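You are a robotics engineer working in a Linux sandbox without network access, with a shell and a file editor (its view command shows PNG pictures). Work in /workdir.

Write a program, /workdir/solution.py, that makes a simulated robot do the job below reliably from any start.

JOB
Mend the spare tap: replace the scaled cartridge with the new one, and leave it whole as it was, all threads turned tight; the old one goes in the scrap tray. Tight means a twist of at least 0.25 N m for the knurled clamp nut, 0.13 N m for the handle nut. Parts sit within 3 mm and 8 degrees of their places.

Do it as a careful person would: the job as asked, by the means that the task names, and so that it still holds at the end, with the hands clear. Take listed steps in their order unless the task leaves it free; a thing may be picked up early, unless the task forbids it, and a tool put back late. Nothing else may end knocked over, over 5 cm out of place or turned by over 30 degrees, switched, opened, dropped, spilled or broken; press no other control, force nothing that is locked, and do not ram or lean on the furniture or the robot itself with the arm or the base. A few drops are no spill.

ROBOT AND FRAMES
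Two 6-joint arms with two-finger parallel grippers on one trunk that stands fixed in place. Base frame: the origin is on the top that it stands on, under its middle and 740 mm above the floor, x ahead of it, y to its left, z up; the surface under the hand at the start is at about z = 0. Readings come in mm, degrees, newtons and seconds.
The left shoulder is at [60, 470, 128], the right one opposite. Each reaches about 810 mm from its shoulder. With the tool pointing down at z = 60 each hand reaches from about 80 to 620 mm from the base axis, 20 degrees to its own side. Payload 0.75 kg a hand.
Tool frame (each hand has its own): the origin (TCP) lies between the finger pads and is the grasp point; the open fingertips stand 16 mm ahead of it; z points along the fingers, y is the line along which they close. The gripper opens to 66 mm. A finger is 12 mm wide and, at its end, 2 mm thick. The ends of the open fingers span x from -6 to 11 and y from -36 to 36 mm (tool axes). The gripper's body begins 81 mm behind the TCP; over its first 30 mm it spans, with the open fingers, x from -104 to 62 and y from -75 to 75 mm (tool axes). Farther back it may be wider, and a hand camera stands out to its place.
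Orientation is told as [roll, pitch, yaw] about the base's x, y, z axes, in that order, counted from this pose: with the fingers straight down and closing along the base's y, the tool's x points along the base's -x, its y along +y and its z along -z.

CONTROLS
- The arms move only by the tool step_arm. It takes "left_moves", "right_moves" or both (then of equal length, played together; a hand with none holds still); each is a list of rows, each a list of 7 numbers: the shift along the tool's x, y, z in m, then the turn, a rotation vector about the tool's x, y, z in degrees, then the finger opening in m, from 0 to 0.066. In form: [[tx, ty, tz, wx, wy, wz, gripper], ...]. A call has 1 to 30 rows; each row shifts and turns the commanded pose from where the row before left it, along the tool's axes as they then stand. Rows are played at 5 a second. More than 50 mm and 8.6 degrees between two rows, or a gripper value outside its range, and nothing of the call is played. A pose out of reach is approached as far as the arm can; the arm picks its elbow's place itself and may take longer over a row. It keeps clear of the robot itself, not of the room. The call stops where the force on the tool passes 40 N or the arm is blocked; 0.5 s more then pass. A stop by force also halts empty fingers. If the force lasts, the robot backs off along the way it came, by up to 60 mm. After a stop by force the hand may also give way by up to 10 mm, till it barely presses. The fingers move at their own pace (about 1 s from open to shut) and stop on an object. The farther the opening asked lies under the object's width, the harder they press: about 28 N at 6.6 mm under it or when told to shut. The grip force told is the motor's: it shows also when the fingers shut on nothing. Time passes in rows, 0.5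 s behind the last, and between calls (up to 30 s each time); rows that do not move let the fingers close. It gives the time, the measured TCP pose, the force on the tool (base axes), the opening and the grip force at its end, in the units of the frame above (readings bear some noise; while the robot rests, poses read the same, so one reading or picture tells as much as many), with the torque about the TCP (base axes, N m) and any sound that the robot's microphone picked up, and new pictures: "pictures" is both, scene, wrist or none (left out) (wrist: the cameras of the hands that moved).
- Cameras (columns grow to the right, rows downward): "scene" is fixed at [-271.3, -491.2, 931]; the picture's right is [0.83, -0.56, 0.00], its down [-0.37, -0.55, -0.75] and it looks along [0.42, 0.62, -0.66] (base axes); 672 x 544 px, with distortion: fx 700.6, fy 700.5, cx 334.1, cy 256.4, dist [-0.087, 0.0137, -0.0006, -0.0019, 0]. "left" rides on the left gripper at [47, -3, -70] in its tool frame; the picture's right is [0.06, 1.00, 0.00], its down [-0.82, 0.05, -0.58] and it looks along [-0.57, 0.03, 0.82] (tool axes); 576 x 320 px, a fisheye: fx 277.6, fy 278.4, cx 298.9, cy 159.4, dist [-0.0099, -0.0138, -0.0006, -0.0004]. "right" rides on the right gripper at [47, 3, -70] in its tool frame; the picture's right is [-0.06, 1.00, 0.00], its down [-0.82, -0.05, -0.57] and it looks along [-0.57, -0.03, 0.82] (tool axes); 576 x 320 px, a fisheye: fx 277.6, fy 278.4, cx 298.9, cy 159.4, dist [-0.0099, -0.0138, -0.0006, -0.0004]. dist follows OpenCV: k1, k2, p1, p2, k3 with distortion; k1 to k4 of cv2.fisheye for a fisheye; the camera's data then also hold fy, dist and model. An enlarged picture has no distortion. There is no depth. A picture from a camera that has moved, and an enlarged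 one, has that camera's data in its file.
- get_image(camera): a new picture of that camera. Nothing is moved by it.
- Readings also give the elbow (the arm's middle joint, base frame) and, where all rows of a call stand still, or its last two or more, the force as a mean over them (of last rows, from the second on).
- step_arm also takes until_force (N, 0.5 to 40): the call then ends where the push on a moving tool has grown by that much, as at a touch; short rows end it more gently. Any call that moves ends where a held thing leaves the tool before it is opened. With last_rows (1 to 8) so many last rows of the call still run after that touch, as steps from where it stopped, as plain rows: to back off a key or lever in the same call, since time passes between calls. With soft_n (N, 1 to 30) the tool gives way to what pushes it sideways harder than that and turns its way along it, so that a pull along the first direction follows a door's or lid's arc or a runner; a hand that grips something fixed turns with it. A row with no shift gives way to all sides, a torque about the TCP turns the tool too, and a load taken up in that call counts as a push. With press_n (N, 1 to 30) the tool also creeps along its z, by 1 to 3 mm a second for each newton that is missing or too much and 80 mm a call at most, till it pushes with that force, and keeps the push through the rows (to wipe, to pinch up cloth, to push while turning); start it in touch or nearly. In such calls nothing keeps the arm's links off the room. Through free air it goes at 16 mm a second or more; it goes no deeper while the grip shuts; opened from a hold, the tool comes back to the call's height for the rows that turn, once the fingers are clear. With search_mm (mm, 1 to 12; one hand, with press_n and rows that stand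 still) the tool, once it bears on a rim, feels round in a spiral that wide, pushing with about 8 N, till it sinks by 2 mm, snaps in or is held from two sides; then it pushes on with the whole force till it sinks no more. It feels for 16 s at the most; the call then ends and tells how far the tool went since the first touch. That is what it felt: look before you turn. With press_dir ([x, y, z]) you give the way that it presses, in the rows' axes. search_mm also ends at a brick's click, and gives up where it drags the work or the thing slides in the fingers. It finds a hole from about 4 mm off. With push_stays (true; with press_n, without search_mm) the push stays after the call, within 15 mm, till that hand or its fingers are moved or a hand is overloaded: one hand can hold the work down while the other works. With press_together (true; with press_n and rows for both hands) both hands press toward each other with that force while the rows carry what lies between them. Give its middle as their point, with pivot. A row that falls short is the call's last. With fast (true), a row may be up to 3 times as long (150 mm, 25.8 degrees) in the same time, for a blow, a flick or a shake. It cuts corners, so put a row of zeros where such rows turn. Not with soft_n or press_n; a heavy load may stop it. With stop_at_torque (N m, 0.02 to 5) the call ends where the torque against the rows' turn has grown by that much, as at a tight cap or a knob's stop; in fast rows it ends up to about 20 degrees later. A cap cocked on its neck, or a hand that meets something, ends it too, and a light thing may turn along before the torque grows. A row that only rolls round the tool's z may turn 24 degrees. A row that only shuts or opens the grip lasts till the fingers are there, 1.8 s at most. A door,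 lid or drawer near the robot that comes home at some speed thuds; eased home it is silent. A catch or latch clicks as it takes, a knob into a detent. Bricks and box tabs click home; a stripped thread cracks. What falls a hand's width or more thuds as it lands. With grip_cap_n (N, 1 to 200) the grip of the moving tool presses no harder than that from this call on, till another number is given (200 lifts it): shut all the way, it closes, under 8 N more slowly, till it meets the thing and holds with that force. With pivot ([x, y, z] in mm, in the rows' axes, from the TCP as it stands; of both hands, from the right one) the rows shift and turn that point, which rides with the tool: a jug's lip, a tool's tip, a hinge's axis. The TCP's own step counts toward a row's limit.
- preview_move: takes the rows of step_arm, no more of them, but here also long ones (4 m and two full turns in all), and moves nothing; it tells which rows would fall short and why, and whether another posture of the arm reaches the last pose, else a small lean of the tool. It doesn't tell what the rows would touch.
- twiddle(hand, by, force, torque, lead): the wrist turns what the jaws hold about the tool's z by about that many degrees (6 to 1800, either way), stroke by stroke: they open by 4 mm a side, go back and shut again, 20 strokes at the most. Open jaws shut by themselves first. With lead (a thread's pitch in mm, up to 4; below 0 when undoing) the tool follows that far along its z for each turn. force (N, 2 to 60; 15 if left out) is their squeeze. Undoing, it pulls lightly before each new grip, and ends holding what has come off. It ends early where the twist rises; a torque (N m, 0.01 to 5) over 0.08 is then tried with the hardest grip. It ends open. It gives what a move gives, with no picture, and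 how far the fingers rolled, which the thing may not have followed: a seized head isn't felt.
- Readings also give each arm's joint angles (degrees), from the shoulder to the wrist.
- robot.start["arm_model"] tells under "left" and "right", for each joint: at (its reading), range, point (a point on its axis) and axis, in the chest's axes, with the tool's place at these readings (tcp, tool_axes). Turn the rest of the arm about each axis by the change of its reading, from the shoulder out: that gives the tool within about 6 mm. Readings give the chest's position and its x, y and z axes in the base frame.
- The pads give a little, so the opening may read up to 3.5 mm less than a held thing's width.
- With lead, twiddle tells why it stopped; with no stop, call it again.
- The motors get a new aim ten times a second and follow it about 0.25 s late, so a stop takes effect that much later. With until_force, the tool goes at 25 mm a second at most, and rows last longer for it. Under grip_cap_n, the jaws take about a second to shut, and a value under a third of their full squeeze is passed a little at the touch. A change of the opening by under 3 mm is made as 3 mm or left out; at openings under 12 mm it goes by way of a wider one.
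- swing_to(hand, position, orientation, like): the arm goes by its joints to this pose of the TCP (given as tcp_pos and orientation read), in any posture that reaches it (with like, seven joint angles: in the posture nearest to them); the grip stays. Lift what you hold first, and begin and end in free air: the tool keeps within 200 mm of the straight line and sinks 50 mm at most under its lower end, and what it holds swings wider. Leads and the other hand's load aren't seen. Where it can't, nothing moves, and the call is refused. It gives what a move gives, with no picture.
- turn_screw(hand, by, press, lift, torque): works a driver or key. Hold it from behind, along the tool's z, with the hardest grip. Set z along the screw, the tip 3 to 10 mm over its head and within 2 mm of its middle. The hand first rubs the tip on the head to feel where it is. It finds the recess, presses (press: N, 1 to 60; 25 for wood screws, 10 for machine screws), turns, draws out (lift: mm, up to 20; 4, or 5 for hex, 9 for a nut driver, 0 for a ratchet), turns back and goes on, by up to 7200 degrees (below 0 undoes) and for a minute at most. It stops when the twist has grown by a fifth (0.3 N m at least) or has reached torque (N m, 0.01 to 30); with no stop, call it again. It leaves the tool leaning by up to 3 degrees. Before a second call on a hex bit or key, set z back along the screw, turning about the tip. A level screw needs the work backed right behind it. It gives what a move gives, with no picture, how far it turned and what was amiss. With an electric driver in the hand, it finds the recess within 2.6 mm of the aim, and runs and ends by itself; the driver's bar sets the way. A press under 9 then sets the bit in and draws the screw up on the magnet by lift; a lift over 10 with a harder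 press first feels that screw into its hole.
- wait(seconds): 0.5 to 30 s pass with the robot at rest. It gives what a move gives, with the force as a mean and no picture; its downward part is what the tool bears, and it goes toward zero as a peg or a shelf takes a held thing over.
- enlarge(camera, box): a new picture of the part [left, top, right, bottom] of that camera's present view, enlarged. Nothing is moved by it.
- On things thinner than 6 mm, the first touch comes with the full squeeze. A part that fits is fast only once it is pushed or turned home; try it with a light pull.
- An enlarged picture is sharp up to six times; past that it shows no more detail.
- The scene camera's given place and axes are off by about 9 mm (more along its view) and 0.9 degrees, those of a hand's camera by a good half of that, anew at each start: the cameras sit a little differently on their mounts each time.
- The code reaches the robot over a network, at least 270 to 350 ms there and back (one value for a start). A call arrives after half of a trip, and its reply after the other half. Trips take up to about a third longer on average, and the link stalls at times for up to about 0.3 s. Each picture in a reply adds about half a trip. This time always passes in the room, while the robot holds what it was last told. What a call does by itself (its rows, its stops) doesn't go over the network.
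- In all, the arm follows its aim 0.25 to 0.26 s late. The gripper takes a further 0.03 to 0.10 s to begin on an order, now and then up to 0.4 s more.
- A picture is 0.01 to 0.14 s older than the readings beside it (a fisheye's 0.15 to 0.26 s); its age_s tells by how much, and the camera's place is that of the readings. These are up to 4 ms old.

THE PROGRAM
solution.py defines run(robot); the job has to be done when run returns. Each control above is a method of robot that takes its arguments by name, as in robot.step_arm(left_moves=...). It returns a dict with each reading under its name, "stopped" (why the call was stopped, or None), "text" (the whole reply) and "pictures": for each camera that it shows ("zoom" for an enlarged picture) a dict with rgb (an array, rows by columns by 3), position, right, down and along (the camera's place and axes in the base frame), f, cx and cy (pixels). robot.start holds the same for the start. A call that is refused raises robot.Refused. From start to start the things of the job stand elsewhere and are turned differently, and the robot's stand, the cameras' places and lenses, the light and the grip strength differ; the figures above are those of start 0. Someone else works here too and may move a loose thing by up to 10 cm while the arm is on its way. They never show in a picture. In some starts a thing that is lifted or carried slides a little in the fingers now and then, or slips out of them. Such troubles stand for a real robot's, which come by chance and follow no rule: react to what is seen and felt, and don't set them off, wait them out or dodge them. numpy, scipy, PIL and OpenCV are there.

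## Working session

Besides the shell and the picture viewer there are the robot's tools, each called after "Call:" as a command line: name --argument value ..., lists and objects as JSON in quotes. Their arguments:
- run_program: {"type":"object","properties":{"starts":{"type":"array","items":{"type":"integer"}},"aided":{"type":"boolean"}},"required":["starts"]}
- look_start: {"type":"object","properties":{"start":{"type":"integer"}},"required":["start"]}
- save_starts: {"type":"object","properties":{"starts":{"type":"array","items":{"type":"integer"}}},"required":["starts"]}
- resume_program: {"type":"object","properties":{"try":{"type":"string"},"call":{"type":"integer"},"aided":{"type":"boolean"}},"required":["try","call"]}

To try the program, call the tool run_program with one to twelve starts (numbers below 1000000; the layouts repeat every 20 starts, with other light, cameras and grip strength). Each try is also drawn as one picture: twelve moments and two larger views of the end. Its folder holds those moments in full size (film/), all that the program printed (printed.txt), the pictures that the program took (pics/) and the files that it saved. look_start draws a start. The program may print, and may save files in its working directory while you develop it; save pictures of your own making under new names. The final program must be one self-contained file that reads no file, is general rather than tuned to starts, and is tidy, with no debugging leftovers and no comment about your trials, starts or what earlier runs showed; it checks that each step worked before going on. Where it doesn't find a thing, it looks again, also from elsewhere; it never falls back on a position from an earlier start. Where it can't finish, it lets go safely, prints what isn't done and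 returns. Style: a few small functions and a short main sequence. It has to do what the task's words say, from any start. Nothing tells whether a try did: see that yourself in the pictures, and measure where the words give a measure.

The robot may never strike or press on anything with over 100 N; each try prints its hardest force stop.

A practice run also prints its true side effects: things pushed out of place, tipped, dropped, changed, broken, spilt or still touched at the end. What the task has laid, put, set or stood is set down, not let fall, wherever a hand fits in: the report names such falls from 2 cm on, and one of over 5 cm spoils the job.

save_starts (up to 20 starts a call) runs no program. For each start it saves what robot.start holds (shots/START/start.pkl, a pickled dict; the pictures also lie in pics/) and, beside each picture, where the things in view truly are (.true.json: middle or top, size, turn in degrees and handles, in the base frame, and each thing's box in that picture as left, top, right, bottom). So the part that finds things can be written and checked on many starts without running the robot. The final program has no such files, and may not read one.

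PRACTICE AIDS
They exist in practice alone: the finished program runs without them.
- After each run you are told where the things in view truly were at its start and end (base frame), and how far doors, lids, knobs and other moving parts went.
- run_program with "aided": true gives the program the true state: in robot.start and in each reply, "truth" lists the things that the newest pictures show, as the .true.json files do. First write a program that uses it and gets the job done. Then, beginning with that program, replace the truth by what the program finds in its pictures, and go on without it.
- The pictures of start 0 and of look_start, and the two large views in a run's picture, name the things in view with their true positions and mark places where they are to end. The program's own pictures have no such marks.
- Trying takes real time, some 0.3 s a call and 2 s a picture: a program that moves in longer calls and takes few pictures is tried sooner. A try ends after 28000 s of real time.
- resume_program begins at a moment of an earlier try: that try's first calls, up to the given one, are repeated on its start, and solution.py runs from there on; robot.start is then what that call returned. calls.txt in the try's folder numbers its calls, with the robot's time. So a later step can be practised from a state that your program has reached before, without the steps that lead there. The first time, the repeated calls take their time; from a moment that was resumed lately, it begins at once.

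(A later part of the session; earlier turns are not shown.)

Call:
run_program --starts '[171,172,173,174,175,176,177,178,179,180,181,182]'

```text
start 171: the program ran to its end; ended at 1567 s after 941 calls; force stops 0; side effects: none; picture: runs/055_start171/film.png
truly, at the start (base frame, mm): new cartridge middle [317.0, -165.0, 41.0], turned -58.0 degrees; tap handle middle [320.0, 187.0, 154.0], turned -180.0 degrees; dome cover middle [320.0, 152.0, 117.0], turned 180.0 degrees; handle nut middle [320.0, 153.0, 174.0], turned -180.0 degrees; scrap top [377.0, -1.0, 4.0], turned -89.0 degrees; spare tap body middle [320.0, 193.0, 58.0], turned 180.0 degrees; carbon cartridge middle [255.0, -332.0, 50.0], turned -90.0 degrees; sediment cartridge middle [355.0, -332.0, 50.0], turned -90.0 degrees; water filter base middle [320.0, -568.0, 34.0], turned -90.0 degrees; housing seal middle [455.0, -477.0, 19.0], turned -90.0 degrees; mineral cartridge middle [455.0, -332.0, 50.0], turned -90.0 degrees; housing seal middle [455.0, -567.0, 19.0], turned -90.0 degrees; seal rest middle [455.0, -567.0, 8.0], turned -90.0 degrees; scrap tray middle [377.0, -1.0, 11.0], turned -89.0 degrees; inlet elbow middle [275.0, -244.0, 18.0], turned -90.0 degrees; flow knob middle [375.0, -253.0, 13.0], turned -90.0 degrees
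truly, at the end (base frame, mm): tap handle middle [321.0, 187.0, 154.0], turned 179.0 degrees; dome cover middle [320.0, 152.0, 117.0], turned -180.0 degrees; handle nut middle [320.0, 152.0, 174.0], turned -25.0 degrees; scaled cartridge middle [380.0, 4.0, 45.0], turned -175.0 degrees; scrap top [378.0, -2.0, 4.0], turned -89.0 degrees; spare tap body middle [320.0, 193.0, 58.0], turned 180.0 degrees; carbon cartridge middle [255.0, -332.0, 50.0], turned -90.0 degrees; sediment cartridge middle [355.0, -332.0, 50.0], turned -90.0 degrees; water filter base middle [320.0, -568.0, 34.0], turned -90.0 degrees; housing seal middle [455.0, -477.0, 19.0], turned -90.0 degrees; mineral cartridge middle [455.0, -332.0, 50.0], turned -90.0 degrees; scrap tray middle [378.0, -2.0, 11.0], turned -89.0 degrees; housing seal middle [455.0, -567.0, 19.0], turned -90.0 degrees; seal rest middle [455.0, -567.0, 8.0], turned -90.0 degrees; leaflet middle [610.0, 75.0, 133.0], turned -85.0 degrees; inlet elbow middle [275.0, -244.0, 18.0], turned -90.0 degrees
Mishap: the arm was stopped (stopped in row 5 (left hand): the held thing left the tool; the commanded pose is now the measured one).
Done.

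start 172: the program ran to its end; ended at 1403 s after 821 calls; force stops 0; side effects: none; picture: runs/055_start172/film.png
truly, at the start (base frame, mm): new cartridge middle [116.0, 133.0, 41.0], turned 31.0 degrees; tap handle middle [270.0, 187.0, 154.0], turned -180.0 degrees; dome cover middle [270.0, 152.0, 117.0], turned 180.0 degrees; handle nut middle [270.0, 153.0, 174.0], turned -180.0 degrees; scrap top [285.0, -81.0, 4.0], turned 127.0 degrees; sediment cartridge middle [305.0, -332.0, 50.0], turned -90.0 degrees; water filter base middle [270.0, -568.0, 34.0], turned -90.0 degrees; carbon cartridge middle [205.0, -332.0, 50.0], turned -90.0 degrees; housing seal middle [405.0, -477.0, 19.0], turned -90.0 degrees; mineral cartridge middle [405.0, -332.0, 50.0], turned -90.0 degrees; housing seal middle [405.0, -567.0, 19.0], turned -90.0 degrees; spare tap body middle [270.0, 193.0, 58.0], turned 180.0 degrees; seal rest middle [405.0, -567.0, 8.0], turned -90.0 degrees; leaflet middle [521.0, 160.0, 133.0], turned -91.0 degrees; housing seal middle [405.0, -658.0, 19.0], turned -90.0 degrees; leaflet middle [576.0, -567.0, 133.0], turned -90.0 degrees
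truly, at the end (base frame, mm): tap handle middle [270.0, 187.0, 154.0], turned 179.0 degrees; dome cover middle [270.0, 152.0, 117.0], turned 180.0 degrees; handle nut middle [270.0, 152.0, 174.0], turned -35.0 degrees; scaled cartridge middle [285.0, -79.0, 45.0], turned 173.0 degrees; scrap top [285.0, -82.0, 4.0], turned 127.0 degrees; spare tap body middle [270.0, 193.0, 58.0], turned 180.0 degrees; sediment cartridge middle [305.0, -332.0, 50.0], turned -90.0 degrees; water filter base middle [270.0, -568.0, 34.0], turned -90.0 degrees; carbon cartridge middle [205.0, -332.0, 50.0], turned -90.0 degrees; housing seal middle [405.0, -477.0, 19.0], turned -90.0 degrees; mineral cartridge middle [405.0, -332.0, 50.0], turned -90.0 degrees; housing seal middle [405.0, -567.0, 19.0], turned -90.0 degrees; leaflet middle [521.0, 160.0, 133.0], turned -91.0 degrees; seal rest middle [405.0, -567.0, 8.0], turned -90.0 degrees; housing seal middle [405.0, -658.0, 19.0], turned -90.0 degrees; leaflet middle [576.0, -567.0, 133.0], turned -90.0 degrees
Done.

start 173: the program ran to its end; ended at 1440 s after 861 calls; force stops 0; side effects: none; picture: runs/055_start173/film.png
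truly, at the start (base frame, mm): new cartridge middle [165.0, -1.0, 41.0], turned 175.0 degrees; tap handle middle [270.0, 187.0, 154.0], turned -180.0 degrees; dome cover middle [270.0, 152.0, 117.0], turned 180.0 degrees; handle nut middle [270.0, 153.0, 174.0], turned -180.0 degrees; scrap top [292.0, -111.0, 4.0], turned 130.0 degrees; scrap tray middle [292.0, -111.0, 11.0], turned 130.0 degrees; leaflet middle [499.0, 102.0, 133.0], turned -95.0 degrees; spare tap body middle [270.0, 193.0, 58.0], turned 180.0 degrees; inlet elbow middle [225.0, -244.0, 18.0], turned -90.0 degrees; flow knob middle [325.0, -253.0, 13.0], turned -90.0 degrees; small plastic tub middle [105.0, -187.0, 32.0], turned -85.0 degrees; sediment cartridge middle [305.0, -332.0, 50.0], turned -90.0 degrees; carbon cartridge middle [205.0, -332.0, 50.0], turned -90.0 degrees; mineral cartridge middle [405.0, -332.0, 50.0], turned -90.0 degrees
truly, at the end (base frame, mm): tap handle middle [271.0, 187.0, 154.0], turned 179.0 degrees; dome cover middle [270.0, 153.0, 117.0], turned 180.0 degrees; handle nut middle [270.0, 153.0, 174.0], turned -19.0 degrees; scaled cartridge middle [290.0, -108.0, 45.0], turned 170.0 degrees; scrap top [292.0, -111.0, 4.0], turned 130.0 degrees; spare tap body middle [270.0, 193.0, 58.0], turned 180.0 degrees; sediment cartridge middle [305.0, -332.0, 50.0], turned -90.0 degrees; water filter base middle [270.0, -568.0, 34.0], turned -90.0 degrees; carbon cartridge middle [205.0, -332.0, 50.0], turned -90.0 degrees; housing seal middle [405.0, -477.0, 19.0], turned -90.0 degrees; mineral cartridge middle [405.0, -332.0, 50.0], turned -90.0 degrees; leaflet middle [499.0, 102.0, 133.0], turned -95.0 degrees; housing seal middle [405.0, -567.0, 19.0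], turned -90.0 degrees; seal rest middle [405.0, -567.0, 8.0], turned -90.0 degrees; housing seal middle [405.0, -658.0, 19.0], turned -90.0 degrees; leaflet middle [576.0, -567.0, 133.0], turned -90.0 degrees
Done.

start 174: the program ran to its end; ended at 1519 s after 920 calls; force stops 0; side effects: none; picture: runs/055_start174/film.png
truly, at the start (base frame, mm): new cartridge middle [148.0, 34.0, 41.0], turned 169.0 degrees; tap handle middle [270.0, 237.0, 154.0], turned -180.0 degrees; dome cover middle [270.0, 202.0, 117.0], turned 180.0 degrees; handle nut middle [270.0, 203.0, 174.0], turned -180.0 degrees; scrap top [285.0, 8.0, 4.0], turned -88.0 degrees; water filter base middle [270.0, -518.0, 34.0], turned -90.0 degrees; housing seal middle [405.0, -427.0, 19.0], turned -90.0 degrees; housing seal middle [405.0, -517.0, 19.0], turned -90.0 degrees; sediment cartridge middle [305.0, -282.0, 50.0], turned -90.0 degrees; seal rest middle [405.0, -517.0, 8.0], turned -90.0 degrees; carbon cartridge middle [205.0, -282.0, 50.0], turned -90.0 degrees; mineral cartridge middle [405.0, -282.0, 50.0], turned -90.0 degrees; housing seal middle [405.0, -607.0, 19.0], turned -90.0 degrees; leaflet middle [505.0, 258.0, 133.0], turned -80.0 degrees; leaflet middle [576.0, -517.0, 133.0], turned -90.0 degrees; spare tap body middle [270.0, 243.0, 58.0], turned 180.0 degrees
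truly, at the end (base frame, mm): tap handle middle [271.0, 237.0, 154.0], turned 179.0 degrees; dome cover middle [270.0, 202.0, 117.0], turned 180.0 degrees; handle nut middle [270.0, 202.0, 174.0], turned -22.0 degrees; scaled cartridge middle [283.0, 14.0, 45.0], turned 177.0 degrees; scrap top [285.0, 8.0, 4.0], turned -88.0 degrees; spare tap body middle [270.0, 243.0, 58.0], turned 180.0 degrees; water filter base middle [270.0, -518.0, 34.0], turned -90.0 degrees; housing seal middle [405.0, -427.0, 19.0], turned -90.0 degrees; leaflet middle [505.0, 258.0, 133.0], turned -80.0 degrees; housing seal middle [405.0, -517.0, 19.0], turned -90.0 degrees; sediment cartridge middle [305.0, -282.0, 50.0], turned -90.0 degrees; seal rest middle [405.0, -517.0, 8.0], turned -90.0 degrees; carbon cartridge middle [205.0, -282.0, 50.0], turned -90.0 degrees; mineral cartridge middle [405.0, -282.0, 50.0], turned -90.0 degrees; housing seal middle [405.0, -607.0, 19.0], turned -90.0 degrees; scrap tray middle [285.0, 8.0, 11.0], turned -88.0 degrees
Mishap: the arm was stopped (stopped in row 5 (left hand): the held thing left the tool; the commanded pose is now the measured one).
Done.

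start 175: the program ran to its end; ended at 1417 s after 811 calls; force stops 0; side effects: none; picture: runs/055_start175/film.png
truly, at the start (base frame, mm): new cartridge middle [171.0, 22.0, 41.0], turned 54.0 degrees; tap handle middle [270.0, 187.0, 154.0], turned -180.0 degrees; dome cover middle [270.0, 152.0, 117.0], turned 180.0 degrees; handle nut middle [270.0, 153.0, 174.0], turned -180.0 degrees; scrap top [310.0, -29.0, 4.0], turned -117.0 degrees; sediment cartridge middle [305.0, -332.0, 50.0], turned -90.0 degrees; leaflet middle [550.0, 220.0, 133.0], turned -79.0 degrees; water filter base middle [270.0, -568.0, 34.0], turned -90.0 degrees; carbon cartridge middle [205.0, -332.0, 50.0], turned -90.0 degrees; mineral cartridge middle [405.0, -332.0, 50.0], turned -90.0 degrees; housing seal middle [405.0, -477.0, 19.0], turned -90.0 degrees; housing seal middle [405.0, -567.0, 19.0], turned -90.0 degrees; seal rest middle [405.0, -567.0, 8.0], turned -90.0 degrees; spare tap body middle [270.0, 193.0, 58.0], turned 180.0 degrees; leaflet middle [576.0, -567.0, 133.0], turned -90.0 degrees; housing seal middle [405.0, -658.0, 19.0], turned -90.0 degrees
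truly, at the end (base frame, mm): tap handle middle [271.0, 187.0, 154.0], turned 179.0 degrees; dome cover middle [270.0, 152.0, 117.0], turned 180.0 degrees; handle nut middle [270.0, 152.0, 174.0], turned -21.0 degrees; scaled cartridge middle [307.0, -20.0, 45.0], turned 177.0 degrees; scrap top [310.0, -30.0, 4.0], turned -117.0 degrees; spare tap body middle [270.0, 193.0, 58.0], turned -180.0 degrees; sediment cartridge middle [305.0, -332.0, 50.0], turned -90.0 degrees; water filter base middle [270.0, -568.0, 34.0], turned -90.0 degrees; carbon cartridge middle [205.0, -332.0, 50.0], turned -90.0 degrees; housing seal middle [405.0, -477.0, 19.0], turned -90.0 degrees; mineral cartridge middle [405.0, -332.0, 50.0], turned -90.0 degrees; housing seal middle [405.0, -567.0, 19.0], turned -90.0 degrees; seal rest middle [405.0, -567.0, 8.0], turned -90.0 degrees; scrap tray middle [310.0, -30.0, 11.0], turned -117.0 degrees; leaflet middle [550.0, 220.0, 133.0], turned -79.0 degrees; leaflet middle [576.0, -567.0, 133.0], turned -90.0 degrees
Done.

start 176: the program ran to its end; ended at 1404 s after 816 calls; force stops 0; side effects: none; picture: runs/055_start176/film.png
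truly, at the start (base frame, mm): new cartridge middle [135.0, 90.0, 41.0], turned 161.0 degrees; tap handle middle [270.0, 237.0, 154.0], turned -180.0 degrees; dome cover middle [270.0, 202.0, 117.0], turned 180.0 degrees; handle nut middle [270.0, 203.0, 174.0], turned -180.0 degrees; scrap top [259.0, 28.0, 4.0], turned 177.0 degrees; water filter base middle [270.0, -518.0, 34.0], turned -90.0 degrees; housing seal middle [405.0, -427.0, 19.0], turned -90.0 degrees; housing seal middle [405.0, -517.0, 19.0], turned -90.0 degrees; sediment cartridge middle [305.0, -282.0, 50.0], turned -90.0 degrees; seal rest middle [405.0, -517.0, 8.0], turned -90.0 degrees; carbon cartridge middle [205.0, -282.0, 50.0], turned -90.0 degrees; mineral cartridge middle [405.0, -282.0, 50.0], turned -90.0 degrees; housing seal middle [405.0, -607.0, 19.0], turned -90.0 degrees; leaflet middle [576.0, -517.0, 133.0], turned -90.0 degrees; spare tap body middle [270.0, 243.0, 58.0], turned 180.0 degrees; flow knob middle [325.0, -203.0, 13.0], turned -90.0 degrees
truly, at the end (base frame, mm): tap handle middle [271.0, 237.0, 154.0], turned 179.0 degrees; dome cover middle [270.0, 202.0, 117.0], turned 180.0 degrees; handle nut middle [270.0, 202.0, 174.0], turned -23.0 degrees; scaled cartridge middle [256.0, 36.0, 45.0], turned 175.0 degrees; scrap top [259.0, 28.0, 4.0], turned 177.0 degrees; spare tap body middle [270.0, 243.0, 58.0], turned 180.0 degrees; water filter base middle [270.0, -518.0, 34.0], turned -90.0 degrees; leaflet middle [503.0, 180.0, 133.0], turned -93.0 degrees; housing seal middle [405.0, -427.0, 19.0], turned -90.0 degrees; housing seal middle [405.0, -517.0, 19.0], turned -90.0 degrees; sediment cartridge middle [305.0, -282.0, 50.0], turned -90.0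 degrees; seal rest middle [405.0, -517.0, 8.0], turned -90.0 degrees; carbon cartridge middle [205.0, -282.0, 50.0], turned -90.0 degrees; mineral cartridge middle [405.0, -282.0, 50.0], turned -90.0 degrees; scrap tray middle [259.0, 28.0, 11.0], turned 177.0 degrees; housing seal middle [405.0, -607.0, 19.0], turned -90.0 degrees
Done.

start 177: the program ran to its end; ended at 1778 s after 1157 calls; force stops 0; side effects: none; picture: runs/055_start177/film.png
truly, at the start (base frame, mm): new cartridge middle [244.0, -3.0, 41.0], turned 26.0 degrees; tap handle middle [270.0, 187.0, 154.0], turned -180.0 degrees; dome cover middle [270.0, 152.0, 117.0], turned 180.0 degrees; handle nut middle [270.0, 153.0, 174.0], turned -180.0 degrees; scrap top [345.0, -19.0, 4.0], turned -100.0 degrees; sediment cartridge middle [305.0, -332.0, 50.0], turned -90.0 degrees; spare tap body middle [270.0, 193.0, 58.0], turned 180.0 degrees; water filter base middle [270.0, -568.0, 34.0], turned -90.0 degrees; carbon cartridge middle [205.0, -332.0, 50.0], turned -90.0 degrees; housing seal middle [405.0, -477.0, 19.0], turned -90.0 degrees; mineral cartridge middle [405.0, -332.0, 50.0], turned -90.0 degrees; housing seal middle [405.0, -567.0, 19.0], turned -90.0 degrees; seal rest middle [405.0, -567.0, 8.0], turned -90.0 degrees; leaflet middle [576.0, -567.0, 133.0], turned -90.0 degrees; housing seal middle [405.0, -658.0, 19.0], turned -90.0 degrees; flow knob middle [325.0, -253.0, 13.0], turned -90.0 degrees
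truly, at the end (base frame, mm): tap handle middle [270.0, 186.0, 154.0], turned 179.0 degrees; dome cover middle [269.0, 152.0, 117.0], turned 117.0 degrees; handle nut middle [269.0, 152.0, 174.0], turned -17.0 degrees; scaled cartridge middle [341.0, -12.0, 45.0], turned -180.0 degrees; scrap top [345.0, -19.0, 4.0], turned -100.0 degrees; spare tap body middle [269.0, 193.0, 58.0], turned 180.0 degrees; sediment cartridge middle [305.0, -332.0, 50.0], turned -90.0 degrees; water filter base middle [270.0, -568.0, 34.0], turned -90.0 degrees; carbon cartridge middle [205.0, -332.0, 50.0], turned -90.0 degrees; housing seal middle [405.0, -477.0, 19.0], turned -90.0 degrees; mineral cartridge middle [405.0, -332.0, 50.0], turned -90.0 degrees; housing seal middle [405.0, -567.0, 19.0], turned -90.0 degrees; seal rest middle [405.0, -567.0, 8.0], turned -90.0 degrees; scrap tray middle [345.0, -19.0, 11.0], turned -100.0 degrees; leaflet middle [568.0, 176.0, 133.0], turned -85.0 degrees; leaflet middle [576.0, -567.0, 133.0], turned -90.0 degrees
Mishap: the dome cover is not where it was.
Done.

start 178: the program ran to its end; ended at 1548 s after 901 calls; force stops 0; side effects: none; picture: runs/055_start178/film.png
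truly, at the start (base frame, mm): new cartridge middle [101.0, 46.0, 41.0], turned 108.0 degrees; tap handle middle [270.0, 187.0, 154.0], turned -180.0 degrees; dome cover middle [270.0, 152.0, 117.0], turned 180.0 degrees; handle nut middle [270.0, 153.0, 174.0], turned -180.0 degrees; scrap top [323.0, -38.0, 4.0], turned -68.0 degrees; spare tap body middle [270.0, 193.0, 58.0], turned 180.0 degrees; leaflet middle [503.0, 278.0, 133.0], turned -80.0 degrees; sediment cartridge middle [305.0, -332.0, 50.0], turned -90.0 degrees; water filter base middle [270.0, -568.0, 34.0], turned -90.0 degrees; carbon cartridge middle [205.0, -332.0, 50.0], turned -90.0 degrees; mineral cartridge middle [405.0, -332.0, 50.0], turned -90.0 degrees; housing seal middle [405.0, -477.0, 19.0], turned -90.0 degrees; housing seal middle [405.0, -567.0, 19.0], turned -90.0 degrees; seal rest middle [405.0, -567.0, 8.0], turned -90.0 degrees; leaflet middle [576.0, -567.0, 133.0], turned -90.0 degrees; housing seal middle [405.0, -658.0, 19.0], turned -90.0 degrees
truly, at the end (base frame, mm): tap handle middle [271.0, 187.0, 154.0], turned 179.0 degrees; dome cover middle [270.0, 152.0, 117.0], turned -180.0 degrees; handle nut middle [270.0, 152.0, 174.0], turned -15.0 degrees; scaled cartridge middle [326.0, -40.0, 45.0], turned 178.0 degrees; scrap top [323.0, -39.0, 4.0], turned -68.0 degrees; spare tap body middle [270.0, 193.0, 58.0], turned 180.0 degrees; sediment cartridge middle [305.0, -332.0, 50.0], turned -90.0 degrees; water filter base middle [270.0, -568.0, 34.0], turned -90.0 degrees; carbon cartridge middle [205.0, -332.0, 50.0], turned -90.0 degrees; mineral cartridge middle [405.0, -332.0, 50.0], turned -90.0 degrees; housing seal middle [405.0, -477.0, 19.0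], turned -90.0 degrees; housing seal middle [405.0, -567.0, 19.0], turned -90.0 degrees; leaflet middle [503.0, 278.0, 133.0], turned -80.0 degrees; seal rest middle [405.0, -567.0, 8.0], turned -90.0 degrees; scrap tray middle [323.0, -39.0, 11.0], turned -68.0 degrees; leaflet middle [576.0, -567.0, 133.0], turned -90.0 degrees
Done.

start 179: the program ran to its end; ended at 1428 s after 848 calls; force stops 0; side effects: none; picture: runs/055_start179/film.png
truly, at the start (base frame, mm): new cartridge middle [100.0, 96.0, 41.0], turned -179.0 degrees; tap handle middle [270.0, 187.0, 154.0], turned -180.0 degrees; dome cover middle [270.0, 152.0, 117.0], turned 180.0 degrees; handle nut middle [270.0, 153.0, 174.0], turned -180.0 degrees; scrap top [276.0, -46.0, 4.0], turned -80.0 degrees; leaflet middle [508.0, 259.0, 133.0], turned -91.0 degrees; sediment cartridge middle [305.0, -332.0, 50.0], turned -90.0 degrees; water filter base middle [270.0, -568.0, 34.0], turned -90.0 degrees; carbon cartridge middle [205.0, -332.0, 50.0], turned -90.0 degrees; mineral cartridge middle [405.0, -332.0, 50.0], turned -90.0 degrees; housing seal middle [405.0, -477.0, 19.0], turned -90.0 degrees; housing seal middle [405.0, -567.0, 19.0], turned -90.0 degrees; seal rest middle [405.0, -567.0, 8.0], turned -90.0 degrees; leaflet middle [576.0, -567.0, 133.0], turned -90.0 degrees; housing seal middle [405.0, -658.0, 19.0], turned -90.0 degrees; flow knob middle [325.0, -253.0, 13.0], turned -90.0 degrees
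truly, at the end (base frame, mm): tap handle middle [271.0, 186.0, 154.0], turned 179.0 degrees; dome cover middle [270.0, 152.0, 117.0], turned -180.0 degrees; handle nut middle [270.0, 152.0, 174.0], turned -15.0 degrees; scaled cartridge middle [274.0, -41.0, 45.0], turned 173.0 degrees; scrap top [276.0, -47.0, 4.0], turned -80.0 degrees; spare tap body middle [270.0, 193.0, 58.0], turned -180.0 degrees; sediment cartridge middle [305.0, -332.0, 50.0], turned -90.0 degrees; water filter base middle [270.0, -568.0, 34.0], turned -90.0 degrees; carbon cartridge middle [205.0, -332.0, 50.0], turned -90.0 degrees; mineral cartridge middle [405.0, -332.0, 50.0], turned -90.0 degrees; housing seal middle [405.0, -477.0, 19.0], turned -90.0 degrees; housing seal middle [405.0, -567.0, 19.0], turned -90.0 degrees; leaflet middle [508.0, 259.0, 133.0], turned -91.0 degrees; seal rest middle [405.0, -567.0, 8.0], turned -90.0 degrees; scrap tray middle [276.0, -47.0, 11.0], turned -80.0 degrees; leaflet middle [576.0, -567.0, 133.0], turned -90.0 degrees
Done.

start 180: the program ran to its end; ended at 1483 s after 892 calls; force stops 0; side effects: none; picture: runs/055_start180/film.png
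truly, at the start (base frame, mm): new cartridge middle [69.0, 69.0, 41.0], turned -1.0 degrees; tap handle middle [270.0, 237.0, 154.0], turned -180.0 degrees; dome cover middle [270.0, 202.0, 117.0], turned 180.0 degrees; handle nut middle [270.0, 203.0, 174.0], turned -180.0 degrees; scrap top [287.0, -13.0, 4.0], turned 125.0 degrees; water filter base middle [270.0, -518.0, 34.0], turned -90.0 degrees; housing seal middle [405.0, -427.0, 19.0], turned -90.0 degrees; housing seal middle [405.0, -517.0, 19.0], turned -90.0 degrees; sediment cartridge middle [305.0, -282.0, 50.0], turned -90.0 degrees; seal rest middle [405.0, -517.0, 8.0], turned -90.0 degrees; spare tap body middle [270.0, 243.0, 58.0], turned 180.0 degrees; carbon cartridge middle [205.0, -282.0, 50.0], turned -90.0 degrees; mineral cartridge middle [405.0, -282.0, 50.0], turned -90.0 degrees; housing seal middle [405.0, -607.0, 19.0], turned -90.0 degrees; leaflet middle [576.0, -517.0, 133.0], turned -90.0 degrees; flow knob middle [325.0, -203.0, 13.0], turned -90.0 degrees
truly, at the end (base frame, mm): tap handle middle [271.0, 237.0, 154.0], turned 178.0 degrees; dome cover middle [270.0, 203.0, 117.0], turned -180.0 degrees; handle nut middle [270.0, 203.0, 174.0], turned -84.0 degrees; scaled cartridge middle [291.0, -15.0, 45.0], turned 177.0 degrees; scrap top [288.0, -14.0, 4.0], turned 125.0 degrees; spare tap body middle [270.0, 243.0, 58.0], turned 180.0 degrees; water filter base middle [270.0, -518.0, 34.0], turned -90.0 degrees; housing seal middle [405.0, -427.0, 19.0], turned -90.0 degrees; housing seal middle [405.0, -517.0, 19.0], turned -90.0 degrees; sediment cartridge middle [305.0, -282.0, 50.0], turned -90.0 degrees; seal rest middle [405.0, -517.0, 8.0], turned -90.0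 degrees; carbon cartridge middle [205.0, -282.0, 50.0], turned -90.0 degrees; mineral cartridge middle [405.0, -282.0, 50.0], turned -90.0 degrees; housing seal middle [405.0, -607.0, 19.0], turned -90.0 degrees; leaflet middle [524.0, 92.0, 133.0], turned -97.0 degrees; leaflet middle [576.0, -517.0, 133.0], turned -90.0 degrees
Done.

start 181: the program ran to its end; ended at 1519 s after 889 calls; force stops 0; side effects: none; picture: runs/055_start181/film.png
truly, at the start (base frame, mm): new cartridge middle [110.0, 24.0, 41.0], turned -101.0 degrees; tap handle middle [270.0, 187.0, 154.0], turned -180.0 degrees; dome cover middle [270.0, 152.0, 117.0], turned 180.0 degrees; handle nut middle [270.0, 153.0, 174.0], turned -180.0 degrees; scrap top [343.0, -82.0, 4.0], turned -56.0 degrees; spare tap body middle [270.0, 193.0, 58.0], turned 180.0 degrees; sediment cartridge middle [305.0, -332.0, 50.0], turned -90.0 degrees; water filter base middle [270.0, -568.0, 34.0], turned -90.0 degrees; carbon cartridge middle [205.0, -332.0, 50.0], turned -90.0 degrees; mineral cartridge middle [405.0, -332.0, 50.0], turned -90.0 degrees; housing seal middle [405.0, -477.0, 19.0], turned -90.0 degrees; housing seal middle [405.0, -567.0, 19.0], turned -90.0 degrees; seal rest middle [405.0, -567.0, 8.0], turned -90.0 degrees; leaflet middle [555.0, 132.0, 133.0], turned -85.0 degrees; leaflet middle [576.0, -567.0, 133.0], turned -90.0 degrees; housing seal middle [405.0, -658.0, 19.0], turned -90.0 degrees
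truly, at the end (base frame, mm): tap handle middle [271.0, 187.0, 154.0], turned 179.0 degrees; dome cover middle [270.0, 152.0, 117.0], turned -180.0 degrees; handle nut middle [270.0, 152.0, 174.0], turned -33.0 degrees; scaled cartridge middle [339.0, -75.0, 45.0], turned 178.0 degrees; scrap top [343.0, -82.0, 4.0], turned -56.0 degrees; spare tap body middle [270.0, 193.0, 58.0], turned 180.0 degrees; sediment cartridge middle [305.0, -332.0, 50.0], turned -90.0 degrees; water filter base middle [270.0, -568.0, 34.0], turned -90.0 degrees; carbon cartridge middle [205.0, -332.0, 50.0], turned -90.0 degrees; mineral cartridge middle [405.0, -332.0, 50.0], turned -90.0 degrees; housing seal middle [405.0, -477.0, 19.0], turned -90.0 degrees; housing seal middle [405.0, -567.0, 19.0], turned -90.0 degrees; seal rest middle [405.0, -567.0, 8.0], turned -90.0 degrees; leaflet middle [555.0, 132.0, 133.0], turned -85.0 degrees; leaflet middle [576.0, -567.0, 133.0], turned -90.0 degrees; housing seal middle [405.0, -658.0, 19.0], turned -90.0 degrees
Done.

start 182: the program ran to its end; ended at 1474 s after 848 calls; force stops 0; side effects: none; picture: runs/055_start182/film.png
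truly, at the start (base frame, mm): new cartridge middle [136.0, 37.0, 41.0], turned -163.0 degrees; tap handle middle [320.0, 237.0, 154.0], turned -180.0 degrees; dome cover middle [320.0, 202.0, 117.0], turned 180.0 degrees; handle nut middle [320.0, 203.0, 174.0], turned -180.0 degrees; scrap top [327.0, -46.0, 4.0], turned -112.0 degrees; water filter base middle [320.0, -518.0, 34.0], turned -90.0 degrees; carbon cartridge middle [255.0, -282.0, 50.0], turned -90.0 degrees; sediment cartridge middle [355.0, -282.0, 50.0], turned -90.0 degrees; spare tap body middle [320.0, 243.0, 58.0], turned 180.0 degrees; housing seal middle [455.0, -427.0, 19.0], turned -90.0 degrees; housing seal middle [455.0, -517.0, 19.0], turned -90.0 degrees; seal rest middle [455.0, -517.0, 8.0], turned -90.0 degrees; mineral cartridge middle [455.0, -282.0, 50.0], turned -90.0 degrees; housing seal middle [455.0, -607.0, 19.0], turned -90.0 degrees; leaflet middle [626.0, -517.0, 133.0], turned -90.0 degrees; inlet elbow middle [275.0, -194.0, 18.0], turned -90.0 degrees
truly, at the end (base frame, mm): tap handle middle [321.0, 237.0, 154.0], turned 179.0 degrees; dome cover middle [320.0, 202.0, 117.0], turned -179.0 degrees; handle nut middle [320.0, 202.0, 174.0], turned -26.0 degrees; scaled cartridge middle [324.0, -40.0, 45.0], turned 178.0 degrees; scrap top [327.0, -47.0, 4.0], turned -112.0 degrees; spare tap body middle [320.0, 243.0, 58.0], turned 180.0 degrees; water filter base middle [320.0, -518.0, 34.0], turned -90.0 degrees; carbon cartridge middle [255.0, -282.0, 50.0], turned -90.0 degrees; sediment cartridge middle [355.0, -282.0, 50.0], turned -90.0 degrees; housing seal middle [455.0, -427.0, 19.0], turned -90.0 degrees; housing seal middle [455.0, -517.0, 19.0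], turned -90.0 degrees; seal rest middle [455.0, -517.0, 8.0], turned -90.0 degrees; mineral cartridge middle [455.0, -282.0, 50.0], turned -90.0 degrees; leaflet middle [607.0, 255.0, 133.0], turned -89.0 degrees; housing seal middle [455.0, -607.0, 19.0], turned -90.0 degrees; scrap tray middle [327.0, -47.0, 11.0], turned -112.0 degrees
Done.
```

```bash
cd /workdir && ls runs/055_start177 runs/055_start177/film | head -40; head -c 1500 runs/055_start177/calls.txt; echo; grep -n "left_moment\|moment" runs/055_start177/calls.txt | head -3; du -sh runs; df -h /workdir | tail -1
```

```text
runs/055_start177:
calls.txt
film
film.png
pics
printed.txt
solution.py

runs/055_start177/film:
00_0s.png
01_81s.png
02_122s.png
03_194s.png
04_277s.png
05_429s.png
06_596s.png
07_863s.png
08_1007s.png
09_1240s.png
10_1448s.png
11_1778s.png
1 1.2 s wait
2 6.0 s step_arm
3 8.9 s step_arm
4 9.2 s get_image
5 11.0 s step_arm
6 11.4 s get_image
7 12.0 s enlarge
8 20.0 s step_arm
9 20.3 s get_image
10 23.8 s step_arm
11 24.1 s get_image
12 28.0 s step_arm
13 28.4 s get_image
14 31.0 s step_arm
15 31.3 s get_image
16 35.0 s step_arm
17 35.3 s get_image
18 38.9 s step_arm
19 39.2 s get_image
20 42.5 s step_arm
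21 42.8 s get_image
22 45.9 s step_arm
23 46.3 s get_image
24 49.3 s step_arm
25 49.7 s get_image
26 80.9 s step_arm
27 81.3 s get_image
28 82.1 s enlarge
29 86.3 s step_arm
30 86.6 s get_image
31 87.5 s enlarge
32 91.7 s step_arm
33 92.1 s get_image
34 93.1 s enlarge
35 100.5 s step_arm
36 102.0 s step_arm
37 102.4 s get_image
38 102.9 s enlarge
39 105.7 s step_arm
40 106.0 s get_image
41 108.8 s step_arm
42 109.2 s get_image
43 112.2 s step_arm
44 112.5 s get_image
45 117.2 s step_arm
46 117.5 s get_image
47 121.8 s step_arm
48 122.2 s get_image
49 126.8 s step_arm
50 127.2 s get_image
51 131.4 s step_arm
52 131.8 s get_image
53 136.2 s step_arm
54 136.5 s get_image
55 139.2 s step_arm
56 139.5 s get_image
57 146.7 s step_arm
58 151.6 s step_arm
59 151.9 s get_image
60 154.7 s step_arm
61 156.1 s step_arm
62 158.0 s step_arm
63 163.1 s step_arm
64 164.9 s step_arm
65 169.8 s step_arm
66 170.1 s get_image
67 172.0 s step_arm
68 173.2 s step_arm
69 174.4 s step_arm
70 175.7 s step_arm
71 177.1 s step_arm
72 178.3 s step_arm
73 179.6 s step_arm
74 180.8 s step_arm
75 182.2 s step_arm
76 183.5 s step_arm
77 184.7 s
25G	runs
/dev/vda        252G   28G   54G  35% /
```

View /workdir/runs/055_start177/film.png

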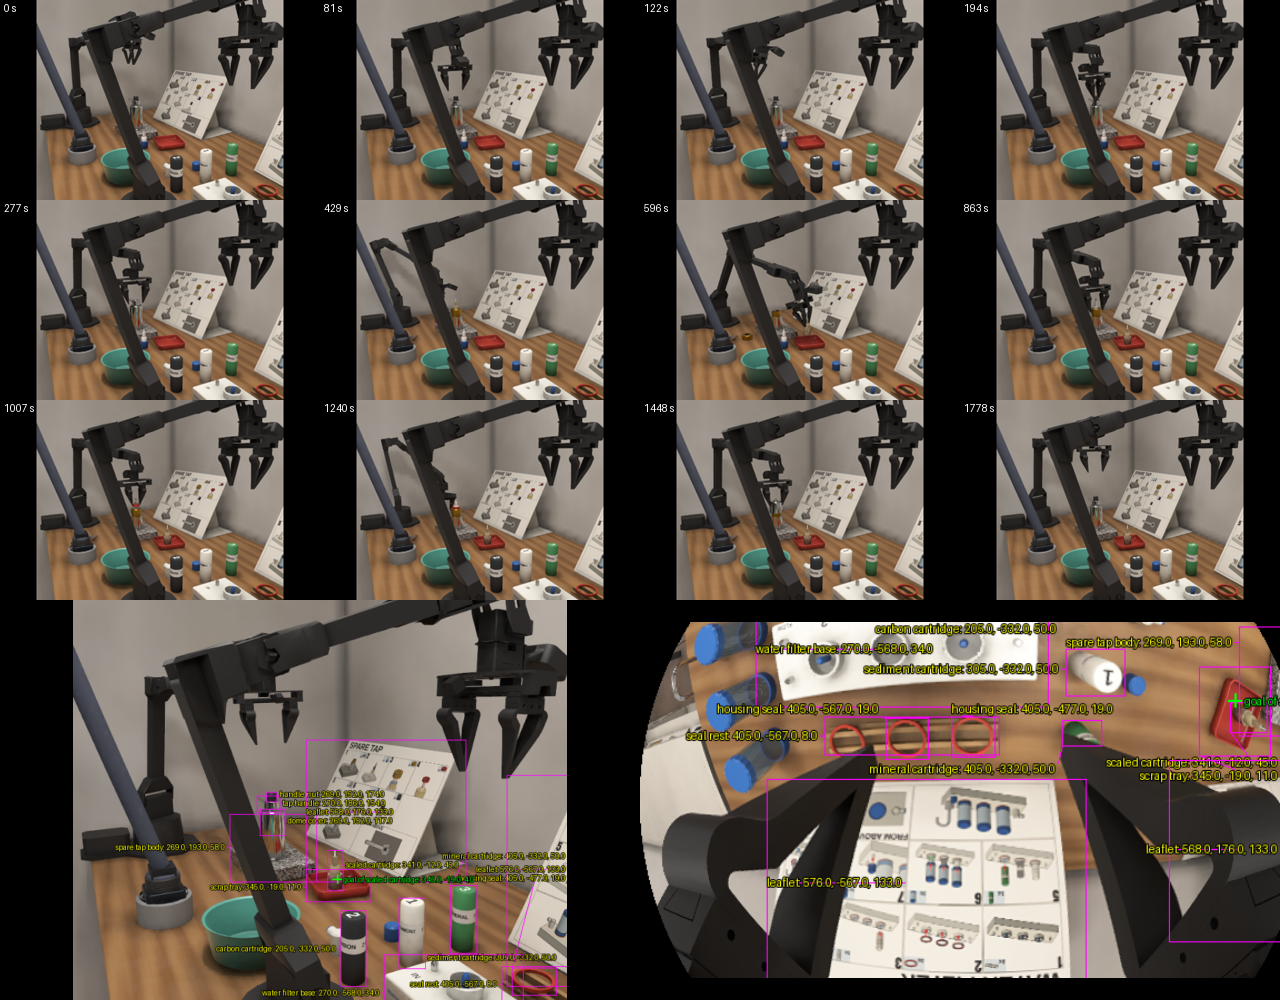

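```bash
cd /workdir; ls runs/055_start171/pics | wc -l; ls runs/055_start171/pics | tail -6; python - <<'E'
import glob,cv2,numpy as np
ims=[]
for s in range(171,183):
    f=sorted(glob.glob(f'runs/055_start{s}/pics/*zoom*.png'),key=lambda p:int(p.split('/')[-1].split('_')[0]))
    im=cv2.resize(cv2.imread(f[-1]),(300,300)); cv2.putText(im,str(s),(5,20),0,0.7,(0,255,255),2); ims.append(im)
cv2.imwrite('tmp/end055.png',np.vstack([np.hstack(ims[i:i+4]) for i in (0,4,8)]))
E
```

```text
252
971_left.json
971_left.png
995_left.json
995_left.png
996_zoom.json
996_zoom.png
```

View /workdir/tmp/end055.png

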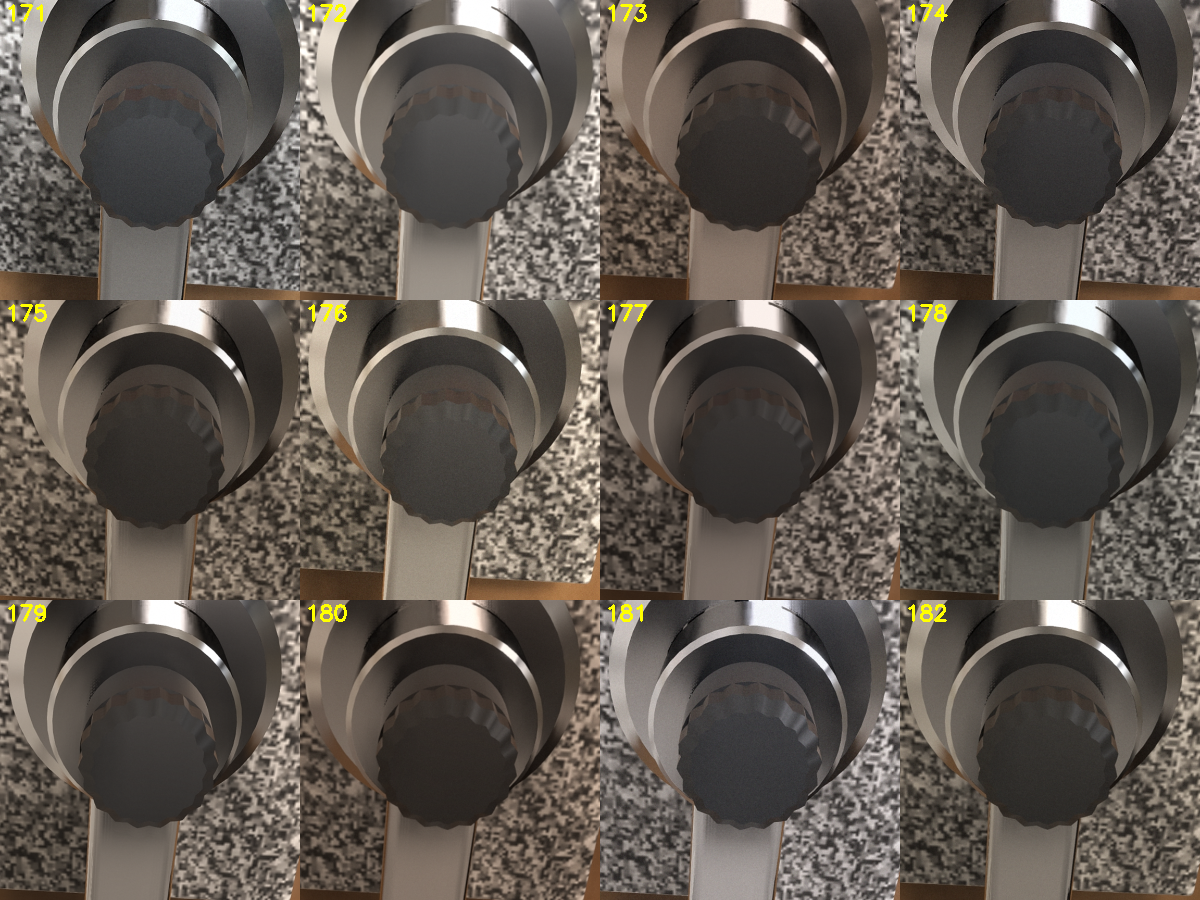

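```bash
cd /workdir; cat tmp/w1.py; echo ------; cat tmp/w6.py; echo -----; cat dev/e20.py; echo ----; cat dev/mk.sh dev/dbg.py | head -120; ls runs | grep "05[34]"
```

```text
__name__='x'; exec(open('tmp/b1.py').read())
def state(run,tag):
    S=pickle.load(open(f'runs/{run}/state_{tag}.pkl','rb')); cb=a.clears_base
    a.__dict__.update(S['arm']); a.clears_base=cb
    tap=Tap.__new__(Tap); tap.arm=a; tap.drift,tap.on_slab,V,tap.tray,tap.strays,tap.grey=S['tap']; tap.tried=[]
    for k,v in S['parts'].items(): globals()[k].__dict__.update(v)
    return tap
------
exec(open('dev/off.py').read())
ims=[]
for run,ks in (('054_start136',(10,11,20,22)),('054_start154',(13,14)),('054_start151',(16,18))):
    F=fits(run)
    for k in ks:
        f=F[k]; im=overlay(f['views'][0],NEW,f['pose']); cv2.putText(im,'%s %d %.2f z%.1f'%(run[-3:],k,f['share'],f['pose'][2,3]),(5,30),0,1,(255,255,0),2); ims.append(im)
save('a',tile(ims,4,400))
-----
class Late(BaseException): pass
def main(robot):
    traces(); force_drops(robot,lambda *a:0,{})
    globals()['recognise']=G['rg']; globals()['changed']=G['ch']
    look=Arm.zoom; T0=time.time()
    def zoom(a,box):
        if time.time()-T0>1150: raise Late()
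        return look(a,box)
    Arm.zoom=zoom
    a=Arm(robot); tap=find_tap(a); part=NEW
    rng=np.random.default_rng(int(abs(robot.start['left_tcp_pos'][0]*10+robot.start['left_tcp_pos'][2]*1000)))
    try:
        for k in range(5):
            if not attempt(lambda a,tap,part: pick_up(a,tap,part,part.grasp),a,tap,part):
                print('RESULT',k,False); break
            print('RESULT',k,True,'n',robot.n)
            if k==4: break
            x,y=rng.uniform(0.5,1)*np.array([-110,-110])+rng.normal(0,20,2)
            a.travel(a.within_reach(tap.pose@hanging(x,y,CARRY,-90,rng.choice([-15,15]))),CARRY); print('DROP at',round(x),round(y),'n',robot.n)
            release(a,part); a.grip(OPEN); robot.wait(seconds=4); rel_truth(a,tap,part,'fell'); keep_state(a,tap,'drop%d'%k)
            try: part.pose=search(a,tap,part)
            except Trouble as e: print('Mishap',e)
    except Late: print('LATE')
    print('DONE')
G['rg'],G['ch']=recognise,changed
def run(robot): dev_run(robot,main)
----
#!/bin/sh
cd /workdir; cat $(ls dev/c[0-9]*_*.py | LC_ALL=C sort) dev/dbg.py dev/tr.py dev/$1.py > solution.py
import pickle, sys, traceback, time, functools
np.set_printoptions(precision=2, suppress=True, linewidth=170)
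KEEP={}; SHOTS=[]; G={}
class Spy:
    def __init__(s,robot): s.r=robot; s.start=robot.start; s.Refused=robot.Refused; s.n=0; s.log=[]; s.t=0
    def __getattr__(s,name):
        f=getattr(s.r,name)
        def g(**k):
            r=f(**k); s.n+=1; s.t=r.get('t',s.t)
            s.log.append((name,k,{a:b for a,b in r.items() if a not in('pictures','text')}))
            if r.get('truth'): G.setdefault('truth',{}).update({t['name']:t for t in r['truth']})
            extra=[l for l in r['text'].split('\n') if l and not l.startswith(('t:','left_','right_','chest','pictures')) and 'joints allow' not in l and 'of its own' not in l and l!='taken' and 'so far' not in l]
            if extra: print('  #',s.n,name,extra)
            return r
        return g
def state(a,tag,ref=None):
    p=a.pose if ref is None else inv(ref)@a.pose
    print(tag,'n',a.robot.n,'p',p[:3,3],'tilt',numbers(frame(rz=-heading(p))@p@DOWN)[3:5],'yaw %.1f'%heading(p),'F',a.force,'M',a.moment,'w',a.width,'dz %.2f'%(a.pose[2,3]-a.planned[2,3]))
def tell(a,*names):
    for t in a.robot.get_image(camera='scene').get('truth',[]):
        if any(n in t['name'] for n in names): print('   truth',{k:v for k,v in t.items() if k not in('box','size')})
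def short(v):
    if isinstance(v,np.ndarray) and v.shape==(4,4): return str(numbers(v))
    if isinstance(v,tuple): return '('+', '.join(short(x) for x in v)+')'
    if isinstance(v,(float,np.floating)): return '%.2f'%v
    if isinstance(v,Shape): return getattr(v,'name','tap')
    if isinstance(v,(View,Arm,Tap,Slab,list,dict)) or callable(v) or type(v).__name__=='Job': return '.'
    return str(v)
def trace(owner,name,args=True):
    f=owner[name] if isinstance(owner,dict) else getattr(owner,name)
    def g(*a,**k):
        G['d']=G.get('d',0)+1
        try: r=f(*a,**k)
        except Exception as e: print(' '*G['d']+name,'RAISES',repr(e),'n',G['spy'].n); raise
        finally: G['d']-=1
        print(' '*G['d']+name,*( [short(x) for x in a if short(x)!='.'] if args else []),'->',short(r),'n',G['spy'].n,'t %.0f'%G['spy'].t); sys.stdout.flush()
        return r
    if isinstance(owner,dict): owner[name]=g
    else: setattr(owner,name,g)
_fit=Shape.fit
def fit(self,views,guess,about,spans,spread):
    pose,share=_fit(self,views,guess,about,spans,spread)
    v=views[0]; im=v.rgb.copy()
    for p in v.project(apply(pose,self.whole(apply(inv(pose),v.pose[:3,3])))[:,0]):
        if abs(p).max()<5000: cv2.circle(im,tuple(int(round(c)) for c in p),1,(0,255,0),-1)
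    k=len(SHOTS); cv2.putText(im,'%d %s %.2f n%d'%(k,getattr(self,'name','tap'),share,G['spy'].n),(5,25),0,0.8,(255,255,0),2)
    cv2.imwrite('fit%03d.jpg'%k,im[...,::-1])
    SHOTS.append((getattr(self,'name','tap'),[('View',{**x.lens,'rgb':cv2.imencode('.png',x.rgb)[1]},x.pose,x.joints) for x in views],guess,about,spans,spread,pose,share))
    print(' '*G.get('d',0)+' fit',k,getattr(self,'name','tap'),'off',numbers(inv(about)@pose@inv(guess)@about),'share %.2f'%share)
    return pose,share
Shape.fit=fit
def plain(v):
    if isinstance(v,View): return ('View',v.lens,v.pose,v.joints)
    if isinstance(v,list): return [plain(x) for x in v]
    return v
def dev_run(robot,main):
    sys.stdout=open('out.txt','w'); G['truth']={}; spy=G['spy']=Spy(robot)
    try: main(spy)
    except Exception: traceback.print_exc(file=sys.stdout)
    finally:
        print('cpu',time.process_time())
        pickle.dump((robot.start,spy.log,{k:plain(v) for k,v in KEEP.items()}),open('log.pkl','wb')); pickle.dump(SHOTS,open('fits.pkl','wb')); sys.stdout.close(); sys.stdout=sys.__stdout__
def parts(): return {k:v for k,v in globals().items() if isinstance(v,Part)}
def keep_state(a,tap,tag):
    pickle.dump(dict(arm={k:v for k,v in a.__dict__.items() if k not in('robot','reply')},slab=tap.slab.__dict__,tap=(tap.drift,tap.on_slab,plain(tap.survey),tap.tray,tap.strays,tap.grey),
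        parts={k:{x:y for x,y in v.__dict__.items() if x in('pose','held','width')} for k,v in parts().items()}),open(f'state_{tag}.pkl','wb'))
    print('STATE',tag,'call',G.get('base',0)+a.robot.n)
def restore(robot,run,tag,base=0):
    S=pickle.load(open(f'/workdir/runs/{run}/state_{tag}.pkl','rb')); G['base']=base
    a=Arm.__new__(Arm); a.__dict__.update(S['arm']); a.robot=robot; a.note(robot.wait(seconds=0.5))
    tap=Tap.__new__(Tap); tap.arm=a; tap.slab=Slab.__new__(Slab); tap.slab.__dict__.update(S['slab']); tap.drift,tap.on_slab,V,tap.tray,tap.strays,tap.grey=S['tap']; tap.tried=[]; tap.survey=[View(*v[1:]) for v in V]
    for k,v in S['parts'].items(): globals()[k].__dict__.update(v)
    return a,tap
def side(a,name,p,r=48):
    L=pickle.load(open('/workdir/shots/0/start.pkl','rb'))['pictures']['scene']
    q=apply(inv(View(L).pose),np.array(p,float)+[-10,-5,0]); c=q[:2]/q[2]*L['f']+[L['cx'],L['cy']]
    KEEP.setdefault(name,[]).append(View(a.robot.enlarge(camera='scene',box=[int(c[0]-r),int(c[1]-r),int(c[0]+r),int(c[1]+r)])['pictures']['zoom']))
053_start132
053_start133
053_start134
053_start135
053_start136
053_start137
053_start138
053_start139
053_start140
053_start141
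054_start136
054_start142
054_start143
054_start147
054_start151
054_start154
```

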